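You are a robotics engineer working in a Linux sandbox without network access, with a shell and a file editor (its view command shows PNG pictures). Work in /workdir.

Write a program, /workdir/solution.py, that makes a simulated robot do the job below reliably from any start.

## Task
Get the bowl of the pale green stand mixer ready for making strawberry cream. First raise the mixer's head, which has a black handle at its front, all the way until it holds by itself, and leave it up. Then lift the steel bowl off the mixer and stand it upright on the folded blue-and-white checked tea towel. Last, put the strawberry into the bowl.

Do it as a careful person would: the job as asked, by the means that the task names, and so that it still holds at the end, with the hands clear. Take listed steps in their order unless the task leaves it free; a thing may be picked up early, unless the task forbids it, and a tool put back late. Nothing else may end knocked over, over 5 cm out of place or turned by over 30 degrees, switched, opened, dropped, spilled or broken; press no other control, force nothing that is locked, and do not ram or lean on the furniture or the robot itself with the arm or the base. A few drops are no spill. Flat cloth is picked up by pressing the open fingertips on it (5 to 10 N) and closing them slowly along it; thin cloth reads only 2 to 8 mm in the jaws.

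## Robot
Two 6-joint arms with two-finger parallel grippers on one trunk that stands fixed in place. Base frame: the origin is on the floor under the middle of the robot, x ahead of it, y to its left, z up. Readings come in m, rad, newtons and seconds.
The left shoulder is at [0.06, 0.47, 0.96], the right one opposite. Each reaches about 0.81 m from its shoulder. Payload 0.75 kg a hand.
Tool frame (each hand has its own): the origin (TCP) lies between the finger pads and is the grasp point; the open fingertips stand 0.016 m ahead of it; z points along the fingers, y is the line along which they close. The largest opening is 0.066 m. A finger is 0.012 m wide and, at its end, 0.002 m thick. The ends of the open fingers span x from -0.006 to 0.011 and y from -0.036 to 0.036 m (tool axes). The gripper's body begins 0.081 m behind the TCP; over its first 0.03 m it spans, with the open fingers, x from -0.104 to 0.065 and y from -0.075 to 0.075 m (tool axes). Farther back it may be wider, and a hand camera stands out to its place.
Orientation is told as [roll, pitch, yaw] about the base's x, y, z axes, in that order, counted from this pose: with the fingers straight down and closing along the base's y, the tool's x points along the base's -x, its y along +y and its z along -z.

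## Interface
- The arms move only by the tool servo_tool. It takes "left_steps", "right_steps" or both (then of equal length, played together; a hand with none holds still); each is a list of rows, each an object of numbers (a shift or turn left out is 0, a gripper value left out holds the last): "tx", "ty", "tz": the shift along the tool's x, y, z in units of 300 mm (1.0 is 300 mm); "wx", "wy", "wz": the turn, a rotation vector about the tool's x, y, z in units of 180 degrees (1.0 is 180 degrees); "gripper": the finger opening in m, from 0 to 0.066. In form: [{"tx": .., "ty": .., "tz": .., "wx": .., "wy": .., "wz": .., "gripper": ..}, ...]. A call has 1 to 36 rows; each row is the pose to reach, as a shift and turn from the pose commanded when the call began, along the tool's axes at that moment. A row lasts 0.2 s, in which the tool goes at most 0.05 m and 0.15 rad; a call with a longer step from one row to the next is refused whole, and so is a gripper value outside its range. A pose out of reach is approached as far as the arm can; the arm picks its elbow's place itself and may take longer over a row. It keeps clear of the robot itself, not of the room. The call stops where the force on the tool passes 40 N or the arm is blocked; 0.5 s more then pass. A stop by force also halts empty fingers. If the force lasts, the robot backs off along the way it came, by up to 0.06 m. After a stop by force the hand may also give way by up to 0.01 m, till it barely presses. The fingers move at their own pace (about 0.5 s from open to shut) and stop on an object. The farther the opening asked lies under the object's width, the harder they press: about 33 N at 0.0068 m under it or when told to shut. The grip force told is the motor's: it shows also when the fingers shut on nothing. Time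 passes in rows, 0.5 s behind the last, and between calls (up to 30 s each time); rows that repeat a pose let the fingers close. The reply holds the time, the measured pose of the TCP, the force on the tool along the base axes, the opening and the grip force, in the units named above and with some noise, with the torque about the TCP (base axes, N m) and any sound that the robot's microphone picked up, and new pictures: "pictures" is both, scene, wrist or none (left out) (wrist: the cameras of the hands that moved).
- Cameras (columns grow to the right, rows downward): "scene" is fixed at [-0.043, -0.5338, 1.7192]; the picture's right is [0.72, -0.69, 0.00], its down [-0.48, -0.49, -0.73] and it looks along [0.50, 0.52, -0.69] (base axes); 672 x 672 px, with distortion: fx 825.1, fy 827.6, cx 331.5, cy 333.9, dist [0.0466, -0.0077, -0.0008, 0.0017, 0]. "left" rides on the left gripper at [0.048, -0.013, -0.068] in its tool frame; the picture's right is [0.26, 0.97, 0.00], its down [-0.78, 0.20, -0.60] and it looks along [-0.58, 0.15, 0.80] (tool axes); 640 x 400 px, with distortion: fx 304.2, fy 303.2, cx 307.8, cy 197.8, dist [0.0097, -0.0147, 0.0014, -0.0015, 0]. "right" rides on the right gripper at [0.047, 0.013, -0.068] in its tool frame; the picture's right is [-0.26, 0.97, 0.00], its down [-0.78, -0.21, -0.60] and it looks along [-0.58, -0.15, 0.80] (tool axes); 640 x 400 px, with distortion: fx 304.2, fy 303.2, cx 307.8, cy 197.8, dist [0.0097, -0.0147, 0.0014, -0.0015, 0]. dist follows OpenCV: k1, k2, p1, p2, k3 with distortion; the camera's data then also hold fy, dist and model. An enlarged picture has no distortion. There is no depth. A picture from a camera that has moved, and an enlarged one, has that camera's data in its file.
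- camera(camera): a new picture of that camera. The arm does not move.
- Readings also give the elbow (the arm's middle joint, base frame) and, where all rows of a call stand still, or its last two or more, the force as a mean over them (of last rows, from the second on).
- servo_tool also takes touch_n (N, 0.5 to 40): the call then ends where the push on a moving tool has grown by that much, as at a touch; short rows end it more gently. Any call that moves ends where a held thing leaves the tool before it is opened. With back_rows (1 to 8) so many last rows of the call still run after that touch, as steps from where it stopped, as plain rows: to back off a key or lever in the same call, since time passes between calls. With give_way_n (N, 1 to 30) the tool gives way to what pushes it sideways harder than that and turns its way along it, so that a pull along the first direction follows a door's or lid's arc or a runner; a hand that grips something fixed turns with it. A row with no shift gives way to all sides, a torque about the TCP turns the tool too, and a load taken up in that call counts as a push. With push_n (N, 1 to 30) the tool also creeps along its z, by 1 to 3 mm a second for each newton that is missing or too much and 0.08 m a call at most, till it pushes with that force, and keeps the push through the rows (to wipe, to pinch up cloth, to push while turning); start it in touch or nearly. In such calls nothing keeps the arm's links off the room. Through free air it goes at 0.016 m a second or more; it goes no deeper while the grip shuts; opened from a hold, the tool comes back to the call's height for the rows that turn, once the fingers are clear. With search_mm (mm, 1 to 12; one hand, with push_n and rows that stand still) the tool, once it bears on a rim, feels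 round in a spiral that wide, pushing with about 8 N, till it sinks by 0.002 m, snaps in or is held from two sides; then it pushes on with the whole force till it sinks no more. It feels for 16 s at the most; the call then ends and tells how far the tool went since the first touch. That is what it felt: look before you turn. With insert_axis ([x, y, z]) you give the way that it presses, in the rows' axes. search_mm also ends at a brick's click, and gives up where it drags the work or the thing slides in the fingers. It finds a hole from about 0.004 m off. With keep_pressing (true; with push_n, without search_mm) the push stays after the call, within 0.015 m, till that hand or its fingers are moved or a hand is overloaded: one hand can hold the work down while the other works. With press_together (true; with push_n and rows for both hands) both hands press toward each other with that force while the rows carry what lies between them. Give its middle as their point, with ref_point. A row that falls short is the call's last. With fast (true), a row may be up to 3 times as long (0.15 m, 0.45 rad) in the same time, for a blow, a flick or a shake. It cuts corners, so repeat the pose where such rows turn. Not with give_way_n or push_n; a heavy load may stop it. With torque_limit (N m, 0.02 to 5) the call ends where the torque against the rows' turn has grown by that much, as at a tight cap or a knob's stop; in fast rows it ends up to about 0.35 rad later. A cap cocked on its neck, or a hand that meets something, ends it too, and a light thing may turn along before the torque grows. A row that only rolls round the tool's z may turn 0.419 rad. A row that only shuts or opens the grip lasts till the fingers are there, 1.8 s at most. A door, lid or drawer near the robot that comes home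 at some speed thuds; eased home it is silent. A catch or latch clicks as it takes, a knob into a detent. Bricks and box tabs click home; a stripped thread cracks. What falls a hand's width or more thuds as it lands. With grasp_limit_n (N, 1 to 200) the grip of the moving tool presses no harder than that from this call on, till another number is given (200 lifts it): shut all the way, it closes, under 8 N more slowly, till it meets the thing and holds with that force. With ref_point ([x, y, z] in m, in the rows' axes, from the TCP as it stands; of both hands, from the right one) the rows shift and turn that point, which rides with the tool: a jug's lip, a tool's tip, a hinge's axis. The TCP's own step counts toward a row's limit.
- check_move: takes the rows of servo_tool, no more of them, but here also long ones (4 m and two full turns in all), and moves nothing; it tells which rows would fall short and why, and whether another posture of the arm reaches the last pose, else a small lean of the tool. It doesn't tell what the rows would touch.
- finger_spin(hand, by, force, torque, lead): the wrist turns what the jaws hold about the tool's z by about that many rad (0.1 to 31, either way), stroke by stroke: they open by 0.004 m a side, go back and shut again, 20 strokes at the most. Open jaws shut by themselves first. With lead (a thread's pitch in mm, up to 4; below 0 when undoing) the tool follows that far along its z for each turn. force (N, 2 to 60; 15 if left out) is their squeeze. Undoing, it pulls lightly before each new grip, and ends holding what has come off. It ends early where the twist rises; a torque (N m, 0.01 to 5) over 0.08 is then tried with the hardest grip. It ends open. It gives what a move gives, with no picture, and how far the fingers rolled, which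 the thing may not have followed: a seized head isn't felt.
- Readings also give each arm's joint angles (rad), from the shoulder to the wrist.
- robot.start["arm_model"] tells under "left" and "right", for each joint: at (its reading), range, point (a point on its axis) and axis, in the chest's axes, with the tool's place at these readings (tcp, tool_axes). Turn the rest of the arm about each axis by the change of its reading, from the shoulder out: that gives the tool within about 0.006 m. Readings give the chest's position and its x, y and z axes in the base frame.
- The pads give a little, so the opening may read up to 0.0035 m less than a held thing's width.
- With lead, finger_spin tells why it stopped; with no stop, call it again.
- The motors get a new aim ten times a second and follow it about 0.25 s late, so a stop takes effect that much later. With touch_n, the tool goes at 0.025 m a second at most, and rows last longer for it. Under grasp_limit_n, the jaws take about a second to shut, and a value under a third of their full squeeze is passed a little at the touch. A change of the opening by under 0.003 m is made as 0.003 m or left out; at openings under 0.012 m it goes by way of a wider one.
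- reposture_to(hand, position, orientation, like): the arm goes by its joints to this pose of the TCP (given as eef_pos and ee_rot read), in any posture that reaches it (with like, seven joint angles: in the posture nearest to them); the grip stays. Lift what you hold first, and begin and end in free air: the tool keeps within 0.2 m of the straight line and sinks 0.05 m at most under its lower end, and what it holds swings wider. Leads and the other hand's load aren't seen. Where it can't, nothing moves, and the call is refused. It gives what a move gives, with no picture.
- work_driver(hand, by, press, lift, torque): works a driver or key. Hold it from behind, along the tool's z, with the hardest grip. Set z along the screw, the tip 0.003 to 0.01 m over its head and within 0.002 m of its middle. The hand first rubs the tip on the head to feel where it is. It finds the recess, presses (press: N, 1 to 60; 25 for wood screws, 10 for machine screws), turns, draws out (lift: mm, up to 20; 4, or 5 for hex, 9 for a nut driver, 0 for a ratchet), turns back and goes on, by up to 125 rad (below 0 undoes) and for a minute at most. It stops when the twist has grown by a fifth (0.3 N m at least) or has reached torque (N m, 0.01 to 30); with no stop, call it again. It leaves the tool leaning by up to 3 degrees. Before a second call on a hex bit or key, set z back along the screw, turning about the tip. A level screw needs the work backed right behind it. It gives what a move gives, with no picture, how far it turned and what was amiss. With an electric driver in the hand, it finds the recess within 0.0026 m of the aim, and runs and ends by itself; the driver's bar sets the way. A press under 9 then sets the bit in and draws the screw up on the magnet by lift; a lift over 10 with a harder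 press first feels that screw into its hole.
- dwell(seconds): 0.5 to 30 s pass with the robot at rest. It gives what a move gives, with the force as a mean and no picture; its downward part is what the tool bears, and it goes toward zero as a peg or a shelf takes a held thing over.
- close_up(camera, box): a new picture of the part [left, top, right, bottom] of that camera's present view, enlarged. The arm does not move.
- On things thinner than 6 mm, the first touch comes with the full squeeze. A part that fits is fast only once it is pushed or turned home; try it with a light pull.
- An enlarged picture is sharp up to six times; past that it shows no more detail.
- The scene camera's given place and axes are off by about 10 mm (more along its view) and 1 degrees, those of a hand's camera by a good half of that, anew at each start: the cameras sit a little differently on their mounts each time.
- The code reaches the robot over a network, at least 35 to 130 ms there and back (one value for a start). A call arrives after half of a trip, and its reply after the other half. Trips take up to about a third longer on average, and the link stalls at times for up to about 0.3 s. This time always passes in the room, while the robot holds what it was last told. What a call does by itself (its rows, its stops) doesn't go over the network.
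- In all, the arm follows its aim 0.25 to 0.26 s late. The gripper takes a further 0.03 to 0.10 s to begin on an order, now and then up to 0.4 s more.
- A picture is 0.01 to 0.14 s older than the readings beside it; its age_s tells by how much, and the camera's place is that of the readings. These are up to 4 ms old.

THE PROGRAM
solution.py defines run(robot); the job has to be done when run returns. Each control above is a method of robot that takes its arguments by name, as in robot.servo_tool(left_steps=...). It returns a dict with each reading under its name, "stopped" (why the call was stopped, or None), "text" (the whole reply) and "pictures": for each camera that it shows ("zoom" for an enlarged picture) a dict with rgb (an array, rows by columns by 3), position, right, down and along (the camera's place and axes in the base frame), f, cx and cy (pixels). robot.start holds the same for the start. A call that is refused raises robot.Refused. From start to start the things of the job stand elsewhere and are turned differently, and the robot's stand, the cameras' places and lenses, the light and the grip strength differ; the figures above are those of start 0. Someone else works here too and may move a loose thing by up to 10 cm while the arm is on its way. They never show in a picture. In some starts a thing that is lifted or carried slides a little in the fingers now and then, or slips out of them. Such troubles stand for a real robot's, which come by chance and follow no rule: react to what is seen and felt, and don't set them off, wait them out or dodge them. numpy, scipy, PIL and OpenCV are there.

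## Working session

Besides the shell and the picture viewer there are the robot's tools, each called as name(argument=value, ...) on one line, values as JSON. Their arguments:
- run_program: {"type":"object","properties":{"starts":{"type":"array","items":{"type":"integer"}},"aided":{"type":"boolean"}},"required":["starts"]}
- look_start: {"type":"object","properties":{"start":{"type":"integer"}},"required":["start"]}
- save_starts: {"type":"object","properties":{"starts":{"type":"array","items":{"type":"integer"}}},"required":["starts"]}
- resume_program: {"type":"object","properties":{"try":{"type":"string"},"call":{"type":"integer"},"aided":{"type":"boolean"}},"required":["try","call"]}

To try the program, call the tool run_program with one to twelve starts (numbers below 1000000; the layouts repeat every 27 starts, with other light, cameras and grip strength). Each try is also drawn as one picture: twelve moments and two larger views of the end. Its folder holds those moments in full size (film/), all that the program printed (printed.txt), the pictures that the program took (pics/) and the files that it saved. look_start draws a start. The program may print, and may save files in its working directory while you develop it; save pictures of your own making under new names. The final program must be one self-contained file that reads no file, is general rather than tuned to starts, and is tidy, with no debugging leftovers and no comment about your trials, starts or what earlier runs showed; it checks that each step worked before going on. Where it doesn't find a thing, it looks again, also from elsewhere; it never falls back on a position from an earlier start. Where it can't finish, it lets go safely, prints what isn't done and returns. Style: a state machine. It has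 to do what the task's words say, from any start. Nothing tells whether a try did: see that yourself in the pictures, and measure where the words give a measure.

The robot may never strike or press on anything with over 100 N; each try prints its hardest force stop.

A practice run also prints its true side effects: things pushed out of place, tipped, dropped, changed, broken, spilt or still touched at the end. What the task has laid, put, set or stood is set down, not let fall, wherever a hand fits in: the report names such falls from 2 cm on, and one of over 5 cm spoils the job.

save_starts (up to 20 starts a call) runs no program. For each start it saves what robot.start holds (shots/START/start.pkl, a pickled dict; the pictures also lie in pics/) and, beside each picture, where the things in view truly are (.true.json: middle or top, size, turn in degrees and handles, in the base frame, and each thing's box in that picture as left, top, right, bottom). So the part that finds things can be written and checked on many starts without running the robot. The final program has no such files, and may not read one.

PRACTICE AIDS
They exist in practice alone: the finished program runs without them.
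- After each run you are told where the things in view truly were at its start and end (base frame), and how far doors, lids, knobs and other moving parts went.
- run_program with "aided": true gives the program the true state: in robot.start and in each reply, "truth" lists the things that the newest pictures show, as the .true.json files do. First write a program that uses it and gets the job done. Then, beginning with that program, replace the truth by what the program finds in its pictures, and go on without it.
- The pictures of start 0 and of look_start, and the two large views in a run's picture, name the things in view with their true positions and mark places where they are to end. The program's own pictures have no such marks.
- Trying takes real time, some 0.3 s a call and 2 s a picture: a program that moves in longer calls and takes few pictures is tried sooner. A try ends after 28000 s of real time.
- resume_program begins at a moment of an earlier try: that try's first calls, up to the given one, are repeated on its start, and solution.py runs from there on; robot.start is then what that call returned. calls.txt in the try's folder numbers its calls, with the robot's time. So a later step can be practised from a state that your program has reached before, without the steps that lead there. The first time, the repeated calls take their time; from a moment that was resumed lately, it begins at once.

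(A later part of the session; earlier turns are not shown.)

```bash
cd /workdir/dev; cat e_world.py
```

```text
# ---------------------------------------------------------------- what is known


class Estimate:
    """A Kalman filter for the mixer's place and for how far the joint readings and the cameras are off."""

    JOINTS = [0.025] * 3 + [0.045] * 3
    HAND_CAMERA = [0.0055] * 3 + [0.007] * 3
    SPREADS = {"left": JOINTS, "right": JOINTS, "left camera": HAND_CAMERA, "right camera": HAND_CAMERA,
               "scene camera": [0.009, 0.009, 0.012] + [0.012] * 3, "mixer": [0.02] * 3 + [0, 0, 0.07]}

    def __init__(self):
        self.slices = {name: slice(6 * k, 6 * k + 6) for k, name in enumerate(self.SPREADS)}
        self.x = np.zeros(6 * len(self.slices))
        self.cover = np.diag(np.ravel(list(self.SPREADS.values())) ** 2)
        self.guess_mixer(pose())

    def __getitem__(self, name):
        return self.x[self.slices[name]]

    def guess_mixer(self, mixer):
        self.mixer, self.base = mixer, inv(mixer)

    def loosen(self, name, share):
        part = self.slices[name]
        self.cover[part, part] += np.diag(np.multiply(self.SPREADS[name], share) ** 2)

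    def with_error(self, name, camera):
        return camera @ nudged(pose(), self[name + " camera"])

    def varied(self, change):
        other = copy.copy(self)
        other.x = self.x + change
        other.base = inv(nudged(self.mixer, other["mixer"]))
        return other

    def fit(self, view, camera, outlines, noise):
        """Fits outlines to a view whose pose is camera(estimate); gives the fit and the estimate after it."""
        start = camera(self)
        slope = np.column_stack([gap(start, camera(self.varied(d))) for d in np.eye(len(self.x)) * 1e-4]) * 1e4
        before = slope @ self.cover @ slope.T + np.diag(np.repeat(noise, 3) ** 2)
        spread = np.linalg.cholesky(before)
        fit = Fit(view.seen_from(start), outlines, spread, start[:3, 3])
        after = spread @ inv(fit.knowledge + np.eye(6)) @ spread.T
        gain = self.cover @ slope.T @ inv(before)
        result = self.varied(gain @ fit.x)
        result.cover = self.cover - gain @ (before - after) @ gain.T
        return fit, result

    def adopt(self, other):
        self.__dict__.update(other.__dict__)


class World:
    """Where the things are, in the mixer's frame."""

    def __init__(self):
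        self.column, self.foot = Solid(COLUMN), Solid(FOOT)
        self.set_head(0.0)
        self.set_bowl(pose(SEAT))
        self.towel = self.berry = None

    def set_head(self, angle):
        self.angle, self.head_pose = angle, pose(axes=about_y(-angle))
        rod = np.vstack([HANDLE + d * HANDLE_RADIUS for d in np.vstack([np.eye(3), -np.eye(3)])])
        self.head, self.hub, self.beater, self.handle = (
            Solid(placed(self.head_pose, points)) for points in (HEAD, HUB, BEATER, rod))

    def set_bowl(self, rim):
        self.bowl, self.bowl_hull = rim, Solid(placed(rim, BOWL))

    def with_bowl(self, rim):
        other = copy.copy(self)
        other.set_bowl(rim)
        return other

    def in_bowl(self, point):
        return norm(point[:2] - self.bowl[:2, 3]) < 0.75 * BOWL_RADIUS and point[2] > self.bowl[2, 3] - BOWL_DEPTH

    def level_under(self, middle, radius):
        """The height of the highest thing, bowl and berry aside, under a disc."""
        points = middle * FLAT + ring(radius, TABLE + 0.018, 16)
        if self.foot.distance(points).min() < 0:
            return SEAT[2] - BOWL_HEIGHT
        return TABLE + TOWEL_HEIGHT * (self.towel is not None and self.off_towel(points).min() < TOWEL_SIDE / 2)

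    def off_towel(self, points):
        """How far each point lies from the towel's middle, along its sides."""
        return np.abs(placed(inv(self.towel), points)[..., :2]).max(-1)

    def in_sight(self, eye, points, but=None):
        solids = [s for s in (self.head, self.hub, self.column, self.foot, self.bowl_hull) if s is not but]
        return ~np.any([solid.hides(eye, points, -0.003) for solid in solids], 0)

    def outlines(self, *names):
        """A function that gives the named things' visible outlines for a view."""
        def for_view(view):
            eye, result = view.eye, {}
            for name in names:
                if name == "head":
                    cue, rows = "green", self.head.outline(eye, 0.006)
                elif name == "handle":
                    cue, rows = "dark", tube_outline(placed(self.head_pose, HANDLE), HANDLE_RADIUS, eye, 0.005)
                elif name == "foot":
                    cue, rows = "blue", self.foot.outline(eye, 0.025)
                elif name == "towel":
                    cue, rows = "blue", Solid(placed(self.towel, TOWEL)).outline(eye, 0.008)
                else:
                    cue, rows = "any", circle_outline(self.bowl, BOWL_RADIUS)
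                result[name] = cue, rows[self.in_sight(eye, rows[:, 0])]
            return result
        return for_view

    def clearance(self, points, bowl=True, handle=True, berry=True, foot=True, table=True):
        """How far each point is from the nearest thing, but for those named as False."""
        solids = [self.head, self.hub, self.beater, self.column] + [self.handle] * handle + [self.foot] * foot
        distances = [solid.distance(points) for solid in solids] + [points[:, 2] - TABLE] * table
        if bowl:
            local = placed(inv(self.bowl), points)
            section = np.column_stack([norm(local[:, :2], axis=1), local[:, 2]])[:, None] - BOWL_WALL[:-1]
            pieces = np.diff(BOWL_WALL, axis=0)
            share = np.clip((section * pieces).sum(2) / (pieces * pieces).sum(1), 0, 1)
            distances.append(norm(section - share[..., None] * pieces, axis=2).min(1))
            distances.append(norm(points[:, None] - placed(self.bowl, BOWL_HANDLE), axis=2).min(1) - 0.006)
        if berry and self.berry is not None:
            distances.append(norm(points - self.berry, axis=1) - BERRY_RADIUS)
        return np.min(distances, 0)


# ---------------------------------------------------------------- finding things


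def blobs(mask, least):
    """The pixels of each patch of a mask that has at least that many, the largest first."""
    count, labels, stats, _ = cv2.connectedComponentsWithStats(mask.astype(np.uint8))
    order = [k for k in 1 + np.argsort(-stats[1:, 4]) if stats[k, 4] >= least]
    return [np.argwhere(labels == k)[:, ::-1] for k in order[:8]]


def mixer_guesses(view, world):
    """Likely poses of the shut mixer, in the frame of the view's camera."""
    green = cv2.GaussianBlur(view.maps["green"], (0, 0), 2)
    level = (np.median(green) + 2 * np.percentile(green, 98.5)) / 3
    hinge_height = USUAL_TABLE_HEIGHT - TABLE
    outlines = world.outlines("head", "handle", "rim", "foot")
    shifts = lattice((-0.15, 0.15), (-0.08, 0.08), (0, 0), 0.01)
    guesses = []
    for pixels in blobs(green > level, 1200)[:2]:
        middle = view.at_height([pixels.mean(0)], hinge_height + 0.07)[0] * FLAT + UP * hinge_height
        blur = round(0.006 * view.focal[0] / norm(middle - view.eye)) + 1
        for yaw in np.arange(0, 360, 10) * DEG:
            mixer = pose(middle - 0.12 * heading(yaw), about_z(yaw))
            local = view.seen_from(inv(mixer) @ view.camera)
            score = np.zeros(len(shifts))
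            for cue, rows in outlines(local).values():
                if len(rows):
                    spots = local.project(rows[:, :1] + shifts).swapaxes(1, 2)
                    score += local.edge_score(cue, spots, local.normals(rows), blur) - 0.3 * len(rows)
            guesses.append((score.max(), mixer @ pose(shifts[score.argmax()])))
    guesses = [mixer for _, mixer in sorted(guesses, key=lambda guess: -guess[0])]
    return guesses[:4] + [mixer for mixer in guesses[4:] if mixer[:3, 0] @ guesses[0][:3, 0] < 0][:2]


def find_towel(view, world):
    """The towel's pose, or None. A square is matched to the checks in a plan view of the table."""
    cell, span = 0.004, 0.8
    grid = lattice((-span, span), (-span, span), (TABLE + 0.012, TABLE + 0.012), cell + 1e-9)
    side = round(np.sqrt(len(grid)))
    u, v = view.project(grid).astype(np.float32).T.reshape(2, side, side)
    blue, dark = (cv2.remap(view.maps[name], u, v, cv2.INTER_LINEAR) for name in ("blue", "dark"))
    seen = view.shows(grid, 1)
    seen[seen] = world.in_sight(view.eye, grid[seen])
    seen, uncovered = seen.reshape(side, side), view.shows(grid).reshape(side, side)
    texture = cv2.blur(np.abs(blue - cv2.blur(blue, (7, 7))), (5, 5))
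    checks = seen & (cv2.dilate(blue * seen, np.ones((5, 5))) > 0.25) & (texture > 0.1) & (cv2.blur(dark, (5, 5)) < -1.9)
    votes = np.where(checks, 1, -1.0 * (seen & uncovered)).astype(np.float32)
    area = (TOWEL_SIDE / cell) ** 2
    best = (0.25 * area, None)
    offsets = lattice((-0.12, 0.12), (-0.12, 0.12), (0, 0), cell + 1e-9)
    for yaw in np.arange(0, 90, 7.5) * DEG:
        square = np.abs(offsets @ about_z(yaw)).max(1) < TOWEL_SIDE / 2
        score = cv2.filter2D(votes, -1, square.reshape(round(np.sqrt(len(square))), -1).astype(np.float32))
        if score.max() > best[0]:
            best = (score.max(), pose(grid[score.argmax()] * FLAT + UP * TABLE, about_z(yaw)))
    if best[1] is None:
        return None
    if world.towel is not None:
        if votes.ravel()[world.off_towel(grid) < TOWEL_SIDE / 2].sum() > best[0] - 0.12 * area:
            return world.towel
    trial = copy.copy(world)
    trial.towel = best[1]
    spread = np.diag([0.008, 0.008, 0, 0, 0, 0.08])[:, [0, 1, 5]]
    fit = Fit(view, trial.outlines("towel"), spread, trial.towel[:3, 3])
    if fit.holds("towel", 20, 0.4):
        return fit.carry(trial.towel)
    return trial.towel if best[0] > 0.7 * area else None


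def find_head(view, world):
    """The head's angle, or None."""
    options = []
    for angle in np.arange(0, 55, 10) * DEG:
        trial = copy.copy(world)
        trial.set_head(angle)
        fit = Fit(view, trial.outlines("head", "handle"), np.diag([0.002, 0.002, 0.002, 0.01, 0.06, 0.01]), np.zeros(3))
        if fit.holds("head", 25, 0.5):
            options.append((fit.found["head"] / (fit.tried["head"] + 20), angle + fit.x[4]))
    return max(options)[1] if options else None


def fit_bowl(view, world, guess, spreads, pivot):
    """The bowl's pose near a guess, off by about these shifts and turns about a pivot; or None."""
    fit = Fit(view, world.with_bowl(guess).outlines("rim"), np.diag(spreads), pivot)
    return fit.carry(guess) if fit.holds("rim", 28, 0.7) else None


def find_bowl(view, world):
    """The pose of the bowl, standing about where it was last known or on the towel; or None."""
    for place, spread in itertools.product((world.bowl, world.towel), (0.012, 0.04)):
        foot = place[:3, 3] * FLAT + UP * world.level_under(place[:3, 3], 0.03)
        guess = pose(foot + UP * BOWL_HEIGHT, about_z(azimuth(world.bowl[:3, 0])))
        bowl = fit_bowl(view, world, guess, [spread, spread, spread / 6, 2 * spread, 2 * spread, 0.001], foot)
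        if bowl is not None:
            return bowl
    return None


def find_bowl_and_towel(view, world):
    """The bowl's pose and that of the towel, which lies as before unless it is seen elsewhere; or None."""
    bowl = find_bowl(view, world)
    if bowl is None:
        return None
    towel = find_towel(view, world.with_bowl(bowl))
    return bowl, world.towel if towel is None else towel


def berry_sightings(view):
    """For each round red patch: the ray to its middle and its distance, were it the strawberry."""
    sightings = []
    for pixels in blobs(view.maps["red"] > 0.75, 30):
        rays = view.rays(cv2.convexHull(pixels.astype(np.int32))[:, 0])
        ray = unit(rays.mean(0))
        across = tool_axes(ray, view.camera[:3, 0])
        flat = (rays @ across)[:, :2].astype(np.float32) * 1000
        (x, y), radius = cv2.minEnclosingCircle(flat)
        area = cv2.contourArea(flat)
        if area > 1.3 * radius ** 2:
            sightings.append((unit(across @ [x, y, 1000]), 1000 * BERRY_RADIUS / np.sqrt(area / np.pi)))
    return sightings


def find_berry(view, world):
    """The middle of the strawberry, lying in the bowl or on whatever else is there; or None."""
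    for ray, distance in berry_sightings(view):
        def at_level(level):
            return view.eye + ray * (level + 0.5 * BERRY_HEIGHT - view.eye[2]) / min(ray[2], -1e-3)

        at_rim, on_floor = (at_level(world.bowl[2, 3] - depth) for depth in (0.5 * BERRY_HEIGHT, BOWL_DEPTH))
        if norm(at_rim[:2] - world.bowl[:2, 3]) < BOWL_RADIUS:
            if world.in_bowl(on_floor):
                return on_floor
            continue
        for level in (TABLE, TABLE + TOWEL_HEIGHT, SEAT[2] - BOWL_HEIGHT):
            berry = at_level(level)
            if abs(world.level_under(berry, 0.0) - level) < 0.001 and 0.75 < distance / norm(berry - view.eye) < 1.4:
                return berry
    return None
```

```bash
cd /workdir/dev; cat f_plan.py
```

```text
# ---------------------------------------------------------------- planning

FULL_STRETCH = 0.598
LEVER = 0.06
BOWL_LIFT, BERRY_GRIP_RISE, BERRY_DROP = 0.03, 0.005, 0.006
FINGER_SPLAY, WALL_SLOPE = 5.5 * DEG, 3 * DEG
JOINT_COST = np.array([2, 2, 1.5, 0.7, 0.7, 0.4])


def between(a, b, pitch=0.012):
    """Poses on the straight way from a to b, without a."""
    step = gap(a, b)
    count = int(max(norm(step[:3]), 0.2 * norm(step[3:])) / pitch) + 1
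    return [nudged(a, step * (k + 1) / count) for k in range(count)]


def along(tools, pitch=0.012):
    return [tools[0]] + [tool for a, b in zip(tools, tools[1:]) for tool in between(a, b, pitch)]


def backed(tool, distance):
    return shifted(tool, -distance * tool[:3, 2])


def overreach(arm, tool):
    """How far a pose lies beyond the arm's reach; negative within it."""
    return norm(backed(tool, HAND_LENGTH)[:3, 3] - arm.root[:3, 3]) - FULL_STRETCH


def within_reach(arm, tool):
    outward = unit(backed(tool, HAND_LENGTH)[:3, 3] - arm.root[:3, 3])
    return shifted(tool, -max(overreach(arm, tool), 0) * outward)


def travel(a, b):
    return np.abs(a - b) @ JOINT_COST


def cheapest(options):
    """The option whose first item is least, or None."""
    return min(options, key=lambda option: option[0], default=None)


def leaning(bearing, tilt):
    """The hand pointing down, tilted toward a bearing, and closing level."""
    return tool_axes(heading(bearing) * np.sin(tilt) - UP * np.cos(tilt), heading(bearing + np.pi / 2))


def room_in_bowl(points):
    """How far points, given in the bowl's frame, lie inside its wall or above its rim."""
    radius, z = norm(points[..., :2], axis=-1), points[..., 2]
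    walls = [((radius - r) * dz - (z - height) * dr) / np.hypot(dr, dz)
             for (r, height), (dr, dz) in zip(BOWL_WALL, np.diff(BOWL_WALL, axis=0))]
    return np.where(z < 0, np.min(walls, 0), np.hypot(np.maximum(BOWL_RADIUS - radius, 0), z))


def raised(tool, world):
    """The pose straight above that clears the bowl's rim if it lies in the bowl, else a little higher."""
    inside = norm((tool - world.bowl)[:2, 3]) < BOWL_RADIUS
    return shifted(tool, UP * max(inside * (world.bowl[2, 3] + 0.05 - tool[2, 3]), 0.07))


def raising_direction(point):
    return unit(np.cross(point, [0, 1, 0]))


class HandleGrip:
    """A hold on the head's handle: on its bar from the front, or on its corner from the side."""

    opening = 0.024

    def __init__(self, arm, side, first, last, flip):
        self.arm, self.side, self.first, self.last, self.flip = arm, side, first, last, flip
        self.point = np.array([0.299, 0.029 * side, 0.056] if side else [0.311, 0.008 * np.sign(arm.root[1, 3]), 0.056])

    def tool(self, angle, lever=0.0):
        """The hand's pose at that angle of the head; lever tips its fingers toward the way the handle goes."""
        head = about_y(-angle)
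        point = head @ self.point
        slant = self.first + (self.last - self.first) * angle / HEAD_TRAVEL
        if self.side:
            axes = head @ tool_axes([-np.sin(slant), -self.side * np.cos(slant), 0], self.flip * UP)
        else:
            pointing = unit((point - self.arm.root[:3, 3]) * FLAT) * np.cos(slant) + UP * np.sin(slant)
            axes = tool_axes(pointing, self.flip * np.cross(pointing, [0, 1, 0]))
        return pose(point, turn(lever * np.cross(axes[:, 2], raising_direction(point))) @ axes)

    def arc(self, start, end, lever=0.0):
        angles = np.linspace(start, end, int(abs(end - start) / (2.5 * DEG)) + 2)
        return [within_reach(self.arm, self.tool(angle, lever)) for angle in angles]

    def way_out(self, world):
        self.point = about_y(world.angle) @ self.arm.tool[:3, 3]
        tool = self.tool(world.angle)
        return [tool, backed(tool, 0.04), shifted(backed(tool, 0.09), 0.02 * UP)]


class RimGrip:
    """A pinch on the bowl's wall at a bearing, the hand tilted along the rim and its inner finger a chord of the wall."""

    opening = 0.036
    DEPTH, CHORD = 0.048, 0.02

    def __init__(self, arm, bearing, tilt, flip):
        self.arm, self.bearing, self.tilt, self.flip = arm, bearing, tilt, flip
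        self.lean = 0.0
        self.in_bowl = self.approach(0.0, 0.0)

    def approach(self, back, lean):
        """A pose in the bowl's frame on the way to the pinch: drawn back and leaning outward."""
        radial = heading(self.bearing)
        tangent = np.cross(UP, radial)
        upward = UP * np.cos(WALL_SLOPE + lean) + radial * np.sin(WALL_SLOPE + lean)
        normal = np.cross(tangent, upward)
        on_wall = upward * np.cos(self.tilt) + tangent * np.sin(self.tilt)
        pointing = -on_wall * np.cos(FINGER_SPLAY) - normal * np.sin(FINGER_SPLAY)
        crossing = (BOWL_RADIUS - 0.002) * radial + tangent * self.CHORD * np.sin(self.tilt)
        tip = crossing - on_wall * (self.DEPTH - back)
        return pose(tip - 0.016 * pointing, tool_axes(pointing, self.flip * normal))

    def tool(self, bowl):
        return bowl @ self.in_bowl

    def bowl(self):
        """Where the held bowl is."""
        return self.arm.tool @ inv(self.in_bowl)

    def way_in(self, bowl):
        return [bowl @ self.approach(self.DEPTH + above, share * self.lean)
                for above, share in ((0.07, 1), (0.02, 1), (-0.015, 0.5), (-self.DEPTH, 0))]

    def way_out(self, world):
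        return self.way_in(self.arm.tool @ inv(self.approach(0.0, 0.0)))[::-1]


class BerryGrip:
    """A light hold on the strawberry, the pose in which it is to be put down and a posture above that."""

    opening = 0.046

    def __init__(self, arm, axes, goal, above):
        self.arm, self.axes, self.goal, self.above = arm, axes, goal, above

    def tool(self, berry):
        return pose(berry + UP * BERRY_GRIP_RISE, self.axes)

    def way_out(self, world):
        return [self.arm.tool, raised(self.arm.tool, world)]


class Planner:
    def __init__(self, world, arms):
        self.world, self.arms = world, arms
        self.chance = np.random.default_rng(0)

    def hand_room(self, tool, opening=OPEN, world=None, **touching):
        """The hand's least distance from the things; the fingers may touch what is named as False."""
        world = world or self.world
        tips = placed(tool, fingers(opening).reshape(-1, 3))
        return min(world.clearance(placed(tool, HAND_BODY)).min(), world.clearance(tips, **touching).min())

    def room(self, arm, q, opening=OPEN, world=None, **touching):
        """The same for the whole arm, which also keeps off the other arm and the robot's stand."""
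        tool, line = arm.parts(q)
        other = next(a for a in self.arms.values() if a is not arm)
        other_tool, other_line = other.parts(other.joints)
        mine = np.vstack([line, placed(tool, HAND_BODY[::7]), tool[:3, 3]])
        theirs = np.vstack([other_line, placed(other_tool, HAND_BODY[::7]), other_tool[:3, 3]])
        apart = norm(mine[:, None] - theirs, axis=2).min() - 2 * LINK_RADIUS
        local = placed(inv(arm.root), mine[4:])
        off_stand = np.maximum(local[:, 0] - 0.13, local[:, 2] + 0.1).min()
        links = (world or self.world).clearance(line).min() - LINK_RADIUS
        return min(self.hand_room(tool, opening, world, **touching), links, apart, off_stand)

    def route(self, arm, goal, margin=0.04):
        """Joint angles that lead to the goal through free air, or None."""
        start = arm.joints
        ends = [(q, self.room(arm, q, arm.opening)) for q in (start, goal)]

        def free(a, b):
            steps = np.linspace(a, b, int(travel(a, b) / 0.12) + 3)[1:-1]
            for q in self.chance.permutation(steps):
                needed = min(margin, *[room - 0.004 + 0.03 * travel(q, end) for end, room in ends])
                if self.room(arm, q, arm.opening) < needed:
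                    return False
            return True

        if free(start, goal):
            return [goal]
        stray = np.array([0.3, 0.35, 0.35, 0.4, 0.5, 0.4])
        ways = [[start + (goal - start) * share + self.chance.normal(size=6) * stray * self.chance.uniform(0.2, 1.5)
                 for share in shares] for shares in [(0.5,), (0.2,), (0.8,), (0.1, 0.9), (0, 1)] * 150]
        ways = [way + [goal] for way in ways if (np.array(way) > JOINT_LOW).all() and (np.array(way) < JOINT_HIGH).all()]
        for way in sorted(ways, key=lambda way: sum(map(travel, [start] + way, way))):
            if all(self.room(arm, q, arm.opening) > margin for q in way[:-1]) and all(map(free, [start] + way, way)):
                return way
        return None

    def viewpoints(self, arm, target, distance, margin):
        """Joint angles from which the hand's camera has the target between the fingers, the nearest first."""
        ray = unit([0, -0.25, 1])
        sight = tool_axes(ray, np.array([0.0, 1, 0]))
        options = []
        for bearing, slope, roll in itertools.product(range(0, 360, 20), (35, 50, 65, 80), range(0, 360, 30)):
            outward = heading(bearing * DEG) * np.cos(slope * DEG) + UP * np.sin(slope * DEG)
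            axes = tool_axes(-outward, heading(bearing * DEG + np.pi / 2)) @ about_z(roll * DEG) @ sight.T
            options += arm.postures(pose(target + distance * outward, axes) @ inv(arm.mount))
        for q in sorted(options, key=lambda q: travel(q, arm.joints) + 3 * max(0.4 - abs(q[4]), 0)):
            if self.room(arm, q) > margin:
                yield q

    def handle_grip(self):
        """The best hold for raising the head from where it is, with the posture to start from."""
        worlds = [copy.copy(self.world) for _ in range(4)]
        for world, angle in zip(worlds, np.linspace(self.world.angle, HEAD_TRAVEL, 4)):
            world.set_head(angle)
        styles = [(0, first, last) for first in (-30, -15, 0) for last in range(-30, 25, 5) if last >= first]
        styles += [(side, slant, slant) for side in (1, -1) for slant in (0, 5, 10, 15, 20)]
        best = (-np.inf, None, None)
        for arm, (side, first, last), flip in itertools.product(self.arms.values(), styles, (1, -1)):
            grip = HandleGrip(arm, side, first * DEG, last * DEG, flip)
            tools = [grip.tool(world.angle) for world in worlds]
            beyond = max(overreach(arm, tool) for tool in tools)
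            if beyond > 0.012 or (not side and max(abs(tool[1, 2]) for tool in tools) > 0.6):
                continue
            room = min(self.hand_room(tools[0], 0.04, handle=False),
                       *[self.hand_room(tool, 0.02, world, handle=False) for tool, world in zip(tools, worlds)])
            for q in arm.postures(backed(tools[0], 0.09)):
                path = arm.trace(tools[:1] + grip.arc(self.world.angle, HEAD_TRAVEL), q)
                if path is not None:
                    score = (min(room, 0.012) - 0.15 * max(beyond + 0.08, 0) - 0.004 * abs(side)
                             - 0.0005 * (travel(arm.joints, q) + sum(map(travel, path, path[1:]))))
                    best = max(best, (score, grip, q), key=lambda option: option[0])
        if best[1] is None:
            raise Trouble("no hand reaches the head's handle")
        return best[1:]

    def bowl_ways(self, goal):
        """Ways for the bowl from where it is to above a goal: straight, and round the mixer's column and beater."""
        first, last = (pose(bowl[:3, 3] * FLAT + UP * (SEAT[2] + BOWL_LIFT), bowl[:3, :3]) for bowl in (self.world.bowl, goal))
        for corners in ((), ((0.2, 0.8),), ((-0.2, 0.05), (-0.2, 0.5), (0.3, 0.9))):
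            yield along([first] + [nudged(first, gap(first, last) * [x, y, 0, y, y, y]) for x, y in corners] + [last], 0.03)

    def bowl_goals(self, grip, turns):
        """For each turn of the bowl, how badly a grip stands it on the towel, and where."""
        spot = self.world.towel[:3, 3] + UP * (TOWEL_HEIGHT + BOWL_HEIGHT)
        for yaw in turns * DEG:
            goal = pose(spot, about_z(azimuth(self.world.bowl[:3, 0]) + yaw))
            tool = grip.tool(goal)
            beyond = overreach(grip.arm, tool)
            short = max(beyond + 0.01, 0)
            yield (short + 0.15 * max(beyond + 0.07, 0) + 0.004 * abs(yaw),
                   shifted(goal, short * unit((grip.arm.root[:3, 3] - tool[:3, 3]) * FLAT)))

    def carrying(self, grip, goal, q):
        """The best way to carry the bowl to a goal from a posture at its rim, after its cost; or None."""
        emptied, body = self.world.with_bowl(shifted(goal, UP)), np.vstack([BOWL[:60], BOWL_HANDLE])
        best = (np.inf, None)
        for way in self.bowl_ways(goal):
            room = emptied.clearance(np.vstack([placed(bowl, body) for bowl in way]), foot=False, table=False).min()
            path = room > 0.005 and grip.arm.trace([within_reach(grip.arm, grip.tool(bowl)) for bowl in way + [goal]], q)
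            if path:
                room = min(room, *[self.room(grip.arm, posture, 0.01, emptied) for posture in path])
                cost = max(0.022 - room, 0) + 0.001 * sum(map(travel, [q] + path, path)) + 0.1 * (room < 0.005)
                best = cheapest([best, (cost, way)])
        return best

    def rim_entry(self, grip):
        """Sets the lean with which the hand best gets to its pinch; gives the room on that way."""
        options = []
        for grip.lean in np.array([0, 15, 30]) * DEG:
            way = along(grip.way_in(self.world.bowl), 0.025)
            room = min(self.hand_room(tool, grip.opening, bowl=False) for tool in way)
            options.append((min(room, 0.015) - 0.006 * grip.lean, room, grip.lean))
        _, room, grip.lean = max(options)
        return room

    def rim_grip(self):
        """The best pinch for taking the bowl to the towel: the grip, the posture to start from and the bowl's goal."""
        bowl, options = self.world.bowl, []
        for arm, bearing, tilt, flip in itertools.product(self.arms.values(), range(0, 360, 15), range(-60, 61, 10), (1, -1)):
            grip = RimGrip(arm, bearing * DEG, tilt * DEG, flip)
            tool = grip.tool(bowl)
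            beyond = overreach(arm, tool)
            if abs(bearing - 90) > 35 and beyond < -0.015 and arm.postures(tool):
                room = self.hand_room(tool, grip.opening, bowl=False)
                strain = 0.6 * max(beyond + 0.09, 0) + 0.015 * grip.tilt ** 2 + max(0.015 - room, 0)
                options += [(strain + cost, grip, goal) for cost, goal in self.bowl_goals(grip, np.arange(-90, 91, 15)) if room > 0.005]
        best, entries = (np.inf, None, None, None), {}
        for cost, grip, goal in sorted(options, key=lambda option: option[0])[:1500]:
            if cost + 0.008 > best[0]:
                break
            if grip not in entries:
                entries[grip] = self.rim_entry(grip)
            way = grip.way_in(bowl)
            for q in grip.arm.postures(way[0]) if entries[grip] > 0.005 else ():
                path = grip.arm.trace(way, q)
                if path is not None and self.room(grip.arm, q) > 0.015:
                    total = (cost + max(0.012 - entries[grip], 0) + 0.001 * travel(grip.arm.joints, q)
                             + self.carrying(grip, goal, path[-1])[0])
                    best = cheapest([best, (total, grip, q, goal)])
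        if best[1] is None:
            raise Trouble("no hand can take the bowl to the towel")
        return best[1:]

    def berry_picks(self, arm, berry):
        """Poses of the hand that hold the strawberry at a place on the table: each one's cost, and a posture before it."""
        tips = fingers(OPEN).reshape(-1, 3)
        for bearing, tilt in itertools.product(np.arange(0, 360, 15) * DEG, np.array([0, 15, 30, 40, 50]) * DEG):
            for roll in (0, np.pi) if tilt else (0,):
                tool = pose(berry + UP * BERRY_GRIP_RISE, leaning(bearing, tilt) @ about_z(roll))
                way = [backed(tool, 0.1), backed(tool, 0.05), tool, raised(tool, self.world)]
                beyond = max(overreach(arm, place) for place in way)
                if beyond > -0.008:
                    continue
                points = np.vstack([placed(place, np.vstack([HAND_BODY, tips])) for place in way])
                room = min(self.world.clearance(np.maximum(points, [-9, -9, TABLE + 0.012]), berry=False, table=False).min(),
                           2 * (placed(tool, HAND_BODY)[:, 2].min() - TABLE))
                for q in arm.postures(way[0]) if room > 0.008 else ():
                    if arm.trace(way, q) is not None and self.room(arm, q) > 0.015:
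                        yield (0.3 * max(beyond + 0.09, 0) + 0.015 * tilt ** 2 + max(0.035 - room, 0)
                               + 0.002 * travel(arm.joints, q) + 0.02 * max(0.3 - abs(q[4]), 0)), tool, q

    def berry_drops(self, arm):
        """Poses of the hand that hold the strawberry just over the bowl's floor: each one's cost, and a posture above it."""
        shifts = lattice((-0.04, 0.04), (-0.04, 0.04), (0, 0), 0.008)
        shifts = shifts[norm(shifts, axis=1) < 0.042] + UP * (BERRY_HEIGHT / 2 + BERRY_GRIP_RISE + BERRY_DROP - BOWL_DEPTH)
        hand = np.vstack([FINE_HAND_BODY, *fingers(0.042)])
        outward = azimuth(self.world.bowl[:3, 3] - arm.root[:3, 3])
        leans = [(0, 0)] + list(itertools.product(range(-60, 61, 30), (10, 20, 30)))
        for (bearing, tilt), roll in itertools.product(np.array(leans) * DEG, np.arange(0, 360, 30) * DEG):
            axes = leaning(outward + bearing, tilt) @ about_z(roll)
            room = room_in_bowl(hand @ axes.T + shifts[:, None]).min(1)
            tool = pose(placed(self.world.bowl, shifts[room.argmax()]), axes)
            above = raised(tool, self.world)
            beyond = max(overreach(arm, tool), overreach(arm, above))
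            for q in arm.postures(above) if beyond < -0.008 and room.max() > 0.003 else ():
                if arm.trace(along([above, tool], 0.04), q) is not None and self.room(arm, q, 0.03) > 0.02:
                    yield 0.1 * max(beyond + 0.09, 0) - room.max() + 0.02 * max(0.3 - abs(q[4]), 0), tool, q

    def berry_grip(self):
        """The best hold on the strawberry and the posture to start from.

        It is bound for the bowl, or for a place on the table from which the other hand can take it there.
        """
        berry, options = self.world.berry, []
        picks = {arm: list(self.berry_picks(arm, berry)) for arm in self.arms.values()}
        drops = {arm: list(self.berry_drops(arm)) for arm in self.arms.values()}
        for arm, other in itertools.permutations(self.arms.values()):
            for (pick_cost, tool, q), (drop_cost, goal, above) in itertools.product(picks[arm], drops[arm]):
                options.append((pick_cost + drop_cost + 0.002 * travel(q, above), arm, tool, q, goal, above))
            for share in np.arange(0.1, 0.8, 0.1) if picks[arm] and drops[other] and not picks[other] else ():
                spot = berry + share * (self.world.towel[:3, 3] - berry) * FLAT
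                onward, down = (cheapest(self.berry_picks(hand, spot)) for hand in (other, arm))
                if onward and down and self.world.level_under(spot, 0.035) == TABLE:
                    (cost, tool, q), goal = cheapest(picks[arm]), shifted(down[1], UP * 0.003)
                    options.append((0.1 + cost + down[0] + onward[0], arm, tool, q, goal, down[2]))
        if not options:
            raise Trouble("no hand can take the strawberry to the bowl")
        _, arm, tool, q, goal, above = cheapest(options)
        return BerryGrip(arm, tool[:3, :3], goal, above), q
```

```bash
cd /workdir/dev; cat g_job.py
```

```text
# ---------------------------------------------------------------- the job

LANDMARKS = ("head", "handle", "rim", "foot")
HEAD_UP, HEAD_HOLDS = 46.5 * DEG, 44 * DEG
BOWL_OFF_CENTRE, BOWL_TILT = 0.035, 7 * DEG
BERRY_FORCE = 3.5
LOOKOUTS = np.array([(0.0, -0.3, 1.5, 0, 1.1, 0), (0.6, -0.3, 1.5, 0, 0.9, 0), (1.0, -0.3, 1.5, 0, 1.1, 0)])


class Job:
    """A state machine: each state is a method that gives the next state.

    Each of the three steps begins and ends with its check, which also follows any trouble.
    """

    def __init__(self, robot):
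        self.robot = robot
        self.estimate, self.world = Estimate(), World()
        self.arms = {side: Arm(robot, side, self.estimate) for side in ("left", "right")}
        self.planner = Planner(self.world, self.arms)
        self.hold = self.goal = None
        self.step = "mixer"
        self.tries = {"mixer": 1, "head": 4, "bowl": 5, "berry": 8}
        self.undone = {"head": "the mixer's head is not up", "bowl": "the bowl does not stand on the towel",
                       "berry": "the strawberry is not in the bowl"}

    # Looking

    def picture(self, name):
        return self.robot.camera(camera=name)["pictures"][name]

    def view(self, name, picture=None):
        """A view through a camera, and that camera's pose as a function of the estimate."""
        picture = picture or self.picture(name)
        given = camera_pose(picture)
        occluders = [points for side, arm in self.arms.items() if side != name for points in arm.silhouettes()]
        if name == "scene":
            def camera(estimate):
                return estimate.base @ estimate.with_error(name, given)
        else:
            arm = self.arms[name]
            reading, root = arm.reading, pose(arm.shoulder)
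            mount = inv(root @ linkage(reading)[2]) @ given
            occluders += list(placed(arm.tool, fingers(arm.opening, FINGER_WEDGE)))

            def camera(estimate):
                return estimate.base @ root @ linkage(reading + estimate[name])[2] @ estimate.with_error(name, mount)
        return View(picture, camera(self.estimate), occluders), camera

    def calibrate_camera(self, arm, picture):
        """Finds how a hand's camera sits on its mount from where it sees the fingers."""
        wedges = [Solid(points) for points in fingers(arm.opening, FINGER_WEDGE)]

        def outlines(view):
            rows = np.vstack([wedge.outline(view.eye, 0.002) for wedge in wedges])
            return {"fingers": ("any", rows[rows[:, 0, 2] > -0.03])}

        fit, after = self.estimate.fit(View(picture, arm.mount), lambda estimate: estimate.with_error(arm.side, arm.mount),
                                       outlines, (0.0005, 0.002))
        arm.calibrated = fit.holds("fingers", 40, 0.75)
        if arm.calibrated:
            self.estimate.adopt(after)

    def look(self, name, things=LANDMARKS):
        """Takes a picture and corrects the estimate by the known things in it; gives the view and if that worked."""
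        picture = self.picture(name)
        if name != "scene" and not self.arms[name].calibrated and self.arms[name].opening > OPEN - 0.003:
            self.calibrate_camera(self.arms[name], picture)
        self.estimate.loosen("mixer" if name == "scene" else name, 0.05 if name == "scene" else 0.1)
        view, camera = self.view(name, picture)
        fit, after = self.estimate.fit(view, camera, self.world.outlines(*things), (0.001, 0.002 if name == "scene" else 0.004))
        if not fit.holds(None, 22, 0.55):
            return view, False
        self.estimate.adopt(after)
        return fit.view, True

    def locate_mixer(self, name, picture=None):
        """Looks for the shut mixer anywhere in a picture, and for the towel and the strawberry round it."""
        view, camera = self.view(name, picture)

        def tried(guess):
            self.estimate.guess_mixer(guess)
            return self.estimate.fit(view, camera, self.world.outlines(*LANDMARKS), (0.001, 0.002))

        def support(option):
            fit = option[0]
            return sum(fit.found.values()) * (fit.holds("head", 40, 0.6) and fit.holds("rim", 15, 0.65))

        best = max(map(tried, mixer_guesses(view, self.world)), key=support, default=None)
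        if not best or not support(best):
            self.estimate.guess_mixer(pose())
            return False
        fit, after = tried(inv(best[1].base))
        self.estimate.adopt(after)
        self.world.towel = find_towel(fit.view, self.world)
        self.world.berry = find_berry(fit.view, self.world)
        return True

    def inspect(self, arm, target, distance, things=LANDMARKS, tries=3, margin=0.09):
        """Looks at a target with a hand's camera, from one place after another."""
        eyes = []
        for q in itertools.islice(self.planner.viewpoints(arm, target, distance, margin), 150):
            eye = (arm.tool_at(q) @ arm.mount)[:3, 3]
            if all(norm(eye - other) > 0.4 * distance for other in eyes):
                eyes.append(eye)
                if self.planner.route(arm, q):
                    self.go(arm, q)
                    yield self.look(arm.side, things)
                if len(eyes) == tries:
                    return

    def search(self, finder, targets, things=LANDMARKS):
        """What a finder makes out: in the scene camera, then there with the arms away, then in the hands' cameras."""
        def views():
            yield self.look("scene", things)[0]
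            if self.park(*self.arms.values()):
                yield self.look("scene", things)[0]
            for target in targets:
                for arm in sorted(self.arms.values(), key=lambda arm: norm(arm.root[:3, 3] - target)):
                    self.park(self.other(arm))
                    for view, _ in self.inspect(arm, target, 0.35, things, tries=2):
                        yield view

        return next((found for found in (finder(view, self.world) for view in views()) if found is not None), None)

    def get_bearings(self, arm, target):
        """Shows the mixer to a hand's camera, so that this arm knows where it is; gives that view."""
        self.park(self.other(arm))
        for view, seen in self.inspect(arm, target, 0.3):
            if seen:
                arm.oriented = True
                return view
        raise Trouble(f"the {arm.side} hand's camera does not make out the mixer")

    # Moving

    def other(self, arm):
        return next(other for other in self.arms.values() if other is not arm)

    def settle(self, arm, goal, tolerance=0.003, **options):
        """Takes up what the soft joints have fallen short of a goal."""
        for _ in range(3):
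            if norm(gap(arm.tool, arm.tool_at(goal)) * np.repeat([1, 0.1], 3)) < tolerance:
                return
            arm.play([goal], **options)

    def go(self, arm, goal, margin=0.04, pace=1.0):
        """Goes to a posture through free air."""
        for _ in range(5):
            way = self.planner.route(arm, goal, margin)
            if way is None:
                raise Trouble(f"the {arm.side} arm has no free way")
            if arm.play(way, pace) and np.abs(arm.joints - goal).max() < 0.15:
                return
        raise Trouble(f"the {arm.side} arm does not get through")

    def park(self, *arms):
        """Brings arms back to where they rested at first; True if one had to move."""
        away = [arm for arm in arms if np.abs(arm.reading - arm.rest).max() > 0.15]
        for arm in away:
            self.go(arm, arm.rest + self.estimate[arm.side])
        return bool(away)

    def slide(self, arm, tools, pace=0.5, tolerance=0.003, **options):
        """Follows a run of poses that begins about where the hand is."""
        tools = [within_reach(arm, tool) for tool in along(tools)]
        for _ in range(8):
            path = arm.trace(tools, arm.joints)
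            if path is None:
                raise Trouble(f"the {arm.side} arm cannot follow its way")
            if arm.play(path[1:] or path, pace, **options):
                return self.settle(arm, path[-1], tolerance, **options)
            if arm.joints[2] > arm.straight:
                break
            tools = tools[np.argmin([norm(gap(arm.tool, tool)[:3]) for tool in tools]):]
        raise Trouble(f"the {arm.side} arm was stopped")

    def let_go(self):
        """Opens the hand that is at a thing and draws it back the way it came."""
        grip, arm = self.hold, self.hold.arm
        self.hold, arm.least_opening = None, 0.0
        if arm.load.any():
            arm.unload()
        arm.straight = STRAIGHT_ELBOW
        arm.open(grip.opening)
        self.slide(arm, grip.way_out(self.world), 0.3, 0.02, hold_tip=True)
        arm.open()

    def attempt(self, state):
        """That state, as long as the present step has tries left."""
        self.tries[self.step] -= 1
        return state if self.tries[self.step] >= 0 else self.finish

    # States: finding the mixer

    def find_mixer(self):
        for side, arm in self.arms.items():
            self.calibrate_camera(arm, self.robot.start["pictures"][side])
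        if self.locate_mixer("scene", self.robot.start["pictures"]["scene"]):
            return self.begin_head
        for arm in self.arms.values():
            for lookout in LOOKOUTS:
                arm.play([lookout])
                if self.locate_mixer("scene") or self.locate_mixer(arm.side):
                    return self.begin_head
            arm.play([arm.rest])
        print("The mixer was not found.")
        return self.report

    # States: the head

    def begin_head(self):
        self.step = "head"
        return self.attempt(self.grasp_handle)

    def grasp_handle(self):
        self.get_bearings(self.planner.handle_grip()[0].arm, placed(self.world.head_pose, [0.27, 0, 0]))
        grip, start = self.planner.handle_grip()
        arm, tool = grip.arm, grip.tool(self.world.angle)
        self.go(arm, start)
        self.look(arm.side)
        self.hold = grip
        self.slide(arm, [backed(tool, 0.09), backed(tool, 0.045)])
        self.look(arm.side)
        arm.open(0.04)
        self.slide(arm, [backed(tool, 0.045), backed(tool, 0.03)])
        self.slide(arm, [backed(tool, 0.03), tool], pace=0.3)
        if not arm.grasp(0.003, 0.018):
            raise Trouble("the fingers missed the handle")
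        return self.raise_head

    def push_handle(self, step, lever=0.0):
        """Carries the held handle on by a step, the arm bearing against it along its arc only."""
        grip, arm, angle = self.hold, self.hold.arm, self.world.angle
        grip.point = about_y(angle) @ arm.tool[:3, 3]
        path = arm.trace(grip.arc(angle, angle + step, lever), arm.joints)
        if path is None:
            return
        arm.direct_load(raising_direction(arm.tool[:3, 3]), 0.062)
        arm.sag[2] -= 0.0002 * max(arm.stretching_force - 5, 0)
        if not arm.play(path[1:], 0.25, loaded=True, hold_tip=True):
            arm.load *= 0.4

    def renew_hold(self):
        """Takes the handle, which has slid deep into the jaws, with the fingertips again."""
        arm = self.hold.arm
        arm.unload()
        arm.open(0.018)
        self.slide(arm, [arm.tool, backed(arm.tool, 0.012)], 0.3, 0.006, hold_tip=True)
        if not arm.grasp(0.003, 0.018):
            raise Trouble("the fingers missed the handle")

    def raise_head(self):
        """Where the shoulder is too weak for the head, the wrist levers it up and the shoulder follows unloaded."""
        grip, arm = self.hold, self.hold.arm
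        on_pads = arm.opening

        def ahead():
            """How far the handle lies ahead of the grasp point: the jaws widen toward the palm."""
            return np.interp(on_pads - arm.opening, [0.0008, 0.0027, 0.0046], [0.009, 0.002, -0.006])

        def handle_angle():
            return azimuth(backed(arm.tool, -ahead())[[0, 2], 3])

        zero = handle_angle() - self.world.angle
        step, stalls, levering, renewed = 2 * DEG, 0, bool(grip.side), bool(grip.side)
        for _ in range(80):
            before = self.world.angle
            if levering:
                self.push_handle(0, -LEVER)
                step = np.clip(HEAD_TRAVEL + DEG - before, 1.5 * DEG, 4.6 * DEG)
            self.push_handle(step, LEVER * levering)
            self.world.set_head(np.clip(handle_angle() - zero, 0, HEAD_TRAVEL))
            gain, left = self.world.angle - before, HEAD_TRAVEL - self.world.angle
            stalls = stalls + 1 if gain < (0.5 if levering else 0.2) * DEG else 0
            if left < 0.3 * DEG or stalls > (1 - levering if left < 2.5 * DEG else 14):
                break
            if 3 * DEG < left < 9 * DEG and ahead() < 0.003 and not renewed:
                self.renew_hold()
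                renewed = True
            levering = bool(grip.side) or (left > HEAD_TRAVEL / 2 and (levering or stalls > 7))
            step = np.clip(1.2 * gain, 1.2 * DEG, 5 * DEG if left > 12 * DEG else 2 * DEG)
        self.let_go()
        return self.check_head

    def check_head(self):
        angle = self.search(find_head, [placed(self.world.head_pose, [0.2, 0, 0])], ("rim", "foot"))
        if angle is None:
            print("The mixer's head cannot be made out.")
            return self.finish
        self.world.set_head(np.clip(angle, 0, HEAD_TRAVEL))
        if angle < (HEAD_UP if self.tries["head"] > 2 else HEAD_HOLDS):
            return self.attempt(self.grasp_handle)
        self.undone.pop("head")
        self.step = "bowl"
        return self.check_bowl

    # States: the bowl

    def check_bowl(self):
        world, mixer = self.world, ("head", "handle", "foot")
        if world.towel is None or world.off_towel(world.bowl[:3, 3]) > TOWEL_SIDE / 2:
            known = [] if world.towel is None else [world.towel[:3, 3]]
            towel = self.search(find_towel, known + list(ROUND_MIXER), mixer)
            if towel is None:
                print("The towel was not found.")
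                return self.finish
            world.towel = towel
        found = self.search(find_bowl_and_towel, [world.bowl[:3, 3], world.towel[:3, 3]], mixer)
        if found is None:
            print("The bowl was not found standing upright.")
            return self.finish
        bowl, world.towel = found
        world.set_bowl(bowl)
        if world.off_towel(placed(bowl, -BOWL_HEIGHT * UP)) > BOWL_OFF_CENTRE or bowl[2, 2] < np.cos(BOWL_TILT):
            return self.attempt(self.grasp_bowl)
        self.undone.pop("bowl")
        self.step = "berry"
        return self.check_berry

    def grasp_bowl(self):
        grip, start, self.goal = self.planner.rim_grip()
        if not grip.arm.oriented:
            self.get_bearings(grip.arm, self.world.bowl[:3, 3])
            grip, start, self.goal = self.planner.rim_grip()
        arm, way = grip.arm, grip.way_in(self.world.bowl)
        self.park(self.other(arm))
        self.go(arm, start)
        if not self.look(arm.side, ("rim", "foot"))[1] and not self.look(arm.side, ("rim",))[1]:
            raise Trouble("the bowl's rim is not where it was")
        self.hold = grip
        self.slide(arm, way[:2])
        arm.open(grip.opening)
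        self.slide(arm, way[1:], pace=0.4)
        if not arm.grasp(0.0012, 0.014):
            raise Trouble("the fingers missed the bowl's rim")
        return self.carry_bowl

    def move_bowl(self, way, tolerance):
        """Carries the held bowl through some poses, in short parts so that the arm keeps up with its load."""
        for first in range(0, len(way) - 1, 3):
            tools = [self.hold.tool(bowl) for bowl in way[first:first + 4]]
            self.slide(self.hold.arm, tools, 0.4, tolerance if first + 4 >= len(way) else 0.015, loaded=True)

    def carry_bowl(self):
        grip, arm = self.hold, self.hold.arm
        way = self.planner.carrying(grip, self.goal, arm.joints)[1]
        if way is None:
            raise Trouble("the bowl has no free way")
        arm.straight = STRAIGHT_ELBOW_LADEN
        arm.load = -0.03 * SOFTNESS * arm.rates(-UP, inv(grip.in_bowl)[:3, 3])
        self.move_bowl([grip.bowl(), way[0]], 0.007)
        if grip.bowl()[2, 3] < way[0][2, 3] - 0.018:
            raise Trouble("the bowl does not come up")
        self.move_bowl(way, 0.01)
        return self.aim_bowl

    def aim_bowl(self):
        """Sees how the bowl hangs and where the towel is by now, and brings the bowl upright over it."""
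        grip, arm, world = self.hold, self.hold.arm, self.world
        world.set_bowl(grip.bowl())
        view, _ = self.look("scene", ("head", "handle", "foot"))
        hanging = fit_bowl(view, world, world.bowl, [0.004] * 3 + [0.1] * 3, arm.tool[:3, 3])
        if hanging is not None:
            world.set_bowl(hanging)
            grip.in_bowl = inv(hanging) @ arm.tool
        towel = find_towel(view, world)
        if towel is not None:
            world.towel = towel
        self.goal = cheapest(self.planner.bowl_goals(grip, np.arange(-30, 31, 5)))[1]
        way = self.planner.carrying(grip, self.goal, arm.joints)[1]
        if way is not None:
            self.move_bowl(way[1:-1] + [shifted(self.goal, UP * 0.025)] if len(way) > 2 else [world.bowl, shifted(self.goal, UP * 0.025)], 0.005)
        return self.stand_bowl

    def stand_bowl(self):
        """Lowers the held bowl till it stands, and lets go of it."""
        grip, arm, world = self.hold, self.hold.arm, self.world
        bowl, tool = grip.bowl(), arm.tool
        height = bowl[2, 3] - BOWL_HEIGHT - world.level_under(bowl[:3, 3], 0.04)
        self.slide(arm, [tool, shifted(tool, -UP * height)], 0.25, 1.0, loaded=True)
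        arm.load = np.zeros(6)
        self.slide(arm, [arm.tool, shifted(tool, -UP * (height + 0.004))], 0.25, 1.0, loaded=True)
        world.set_bowl(grip.bowl())
        self.let_go()
        return self.check_bowl

    # States: the strawberry

    def check_berry(self):
        world = self.world
        known = [] if world.berry is None else [world.berry]
        world.berry = self.search(find_berry, known + [world.bowl[:3, 3]] + list(ROUND_MIXER))
        if world.berry is None:
            print("The strawberry was not found.")
        elif not world.in_bowl(world.berry):
            return self.attempt(self.grasp_berry)
        else:
            self.undone.pop("berry")
        return self.finish

    def follow_berry(self, view):
        """Takes the strawberry's place from a view, if it still lies about where it was."""
        berry = find_berry(view, self.world)
        if berry is None or norm(berry - self.world.berry) > 0.025:
            raise Trouble("the strawberry is not where it was")
        self.world.berry = berry

    def grasp_berry(self):
        world = self.world
        view = self.get_bearings(self.planner.berry_grip()[0].arm, (2 * world.berry + SEAT * FLAT + UP * TABLE) / 3)
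        berry = find_berry(view, world)
        world.berry = world.berry if berry is None else berry
        grip, start = self.planner.berry_grip()
        arm = grip.arm
        self.park(self.other(arm))
        self.go(arm, start)
        self.follow_berry(self.look(arm.side)[0])
        self.hold = grip
        self.slide(arm, [arm.tool, backed(grip.tool(world.berry), 0.045)])
        self.follow_berry(self.view(arm.side)[0])
        self.slide(arm, [arm.tool, backed(grip.tool(world.berry), 0.035), grip.tool(world.berry)], 0.3)
        if not arm.grasp(0.018, 0.045, BERRY_FORCE):
            raise Trouble("the fingers missed the strawberry")
        return self.carry_berry

    def carry_berry(self):
        grip, arm, world = self.hold, self.hold.arm, self.world
        self.slide(arm, grip.way_out(world), 0.4, 0.02)
        world.berry = None
        self.go(arm, grip.above, 0.03, 0.6)
        if world.in_bowl(grip.goal[:3, 3]) and not self.look(arm.side, ("rim",))[1]:
            self.look(arm.side)
        self.slide(arm, [arm.tool, raised(grip.goal, world)])
        self.slide(arm, [raised(grip.goal, world), grip.goal], 0.35, 0.005)
        return self.release_berry

    def release_berry(self):
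        arm = self.hold.arm
        self.world.berry = arm.tool[:3, 3]
        self.let_go()
        berry = find_berry(self.view(arm.side)[0], self.world)
        if berry is None or not self.world.in_bowl(berry):
            return self.check_berry
        self.undone.pop("berry")
        return self.finish

    # States: trouble and the end

    def recover(self):
        """Puts down what is held, frees the hand and checks the present step anew."""
        grip, world = self.hold, self.world
        holding = grip is not None and grip.arm.least_opening > 0
        if holding and isinstance(grip, RimGrip):
            grip.arm.least_opening = 0.0
            return self.stand_bowl
        if holding and isinstance(grip, BerryGrip):
            grip.arm.least_opening, tool = 0.0, grip.arm.tool
            floor = world.bowl[2, 3] - BOWL_DEPTH if world.in_bowl(tool[:3, 3]) else world.level_under(tool[:3, 3], 0.04)
            self.slide(grip.arm, [tool, shifted(tool, UP * (floor + BERRY_HEIGHT - tool[2, 3]))], 0.3, 0.01)
        if grip is not None:
            self.let_go()
        return {"head": self.check_head, "bowl": self.check_bowl, "berry": self.check_berry}[self.step]

    def finish(self):
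        self.step = None
        self.park(*self.arms.values())
        return self.report

    def report(self):
        print("Not done: " + "; ".join(self.undone.values()) + "." if self.undone else "Done.")

    def perform(self, state):
        return state()

    def run(self, state):
        troubles = 0
        while state:
            try:
                state = self.perform(state)
            except Trouble as trouble:
                print(f"Trouble: {trouble}.")
                troubles += 1
                state = self.recover if self.step in self.undone and troubles < 25 else self.report


def run(robot):
    job = Job(robot)
    job.run(job.find_mixer)
```

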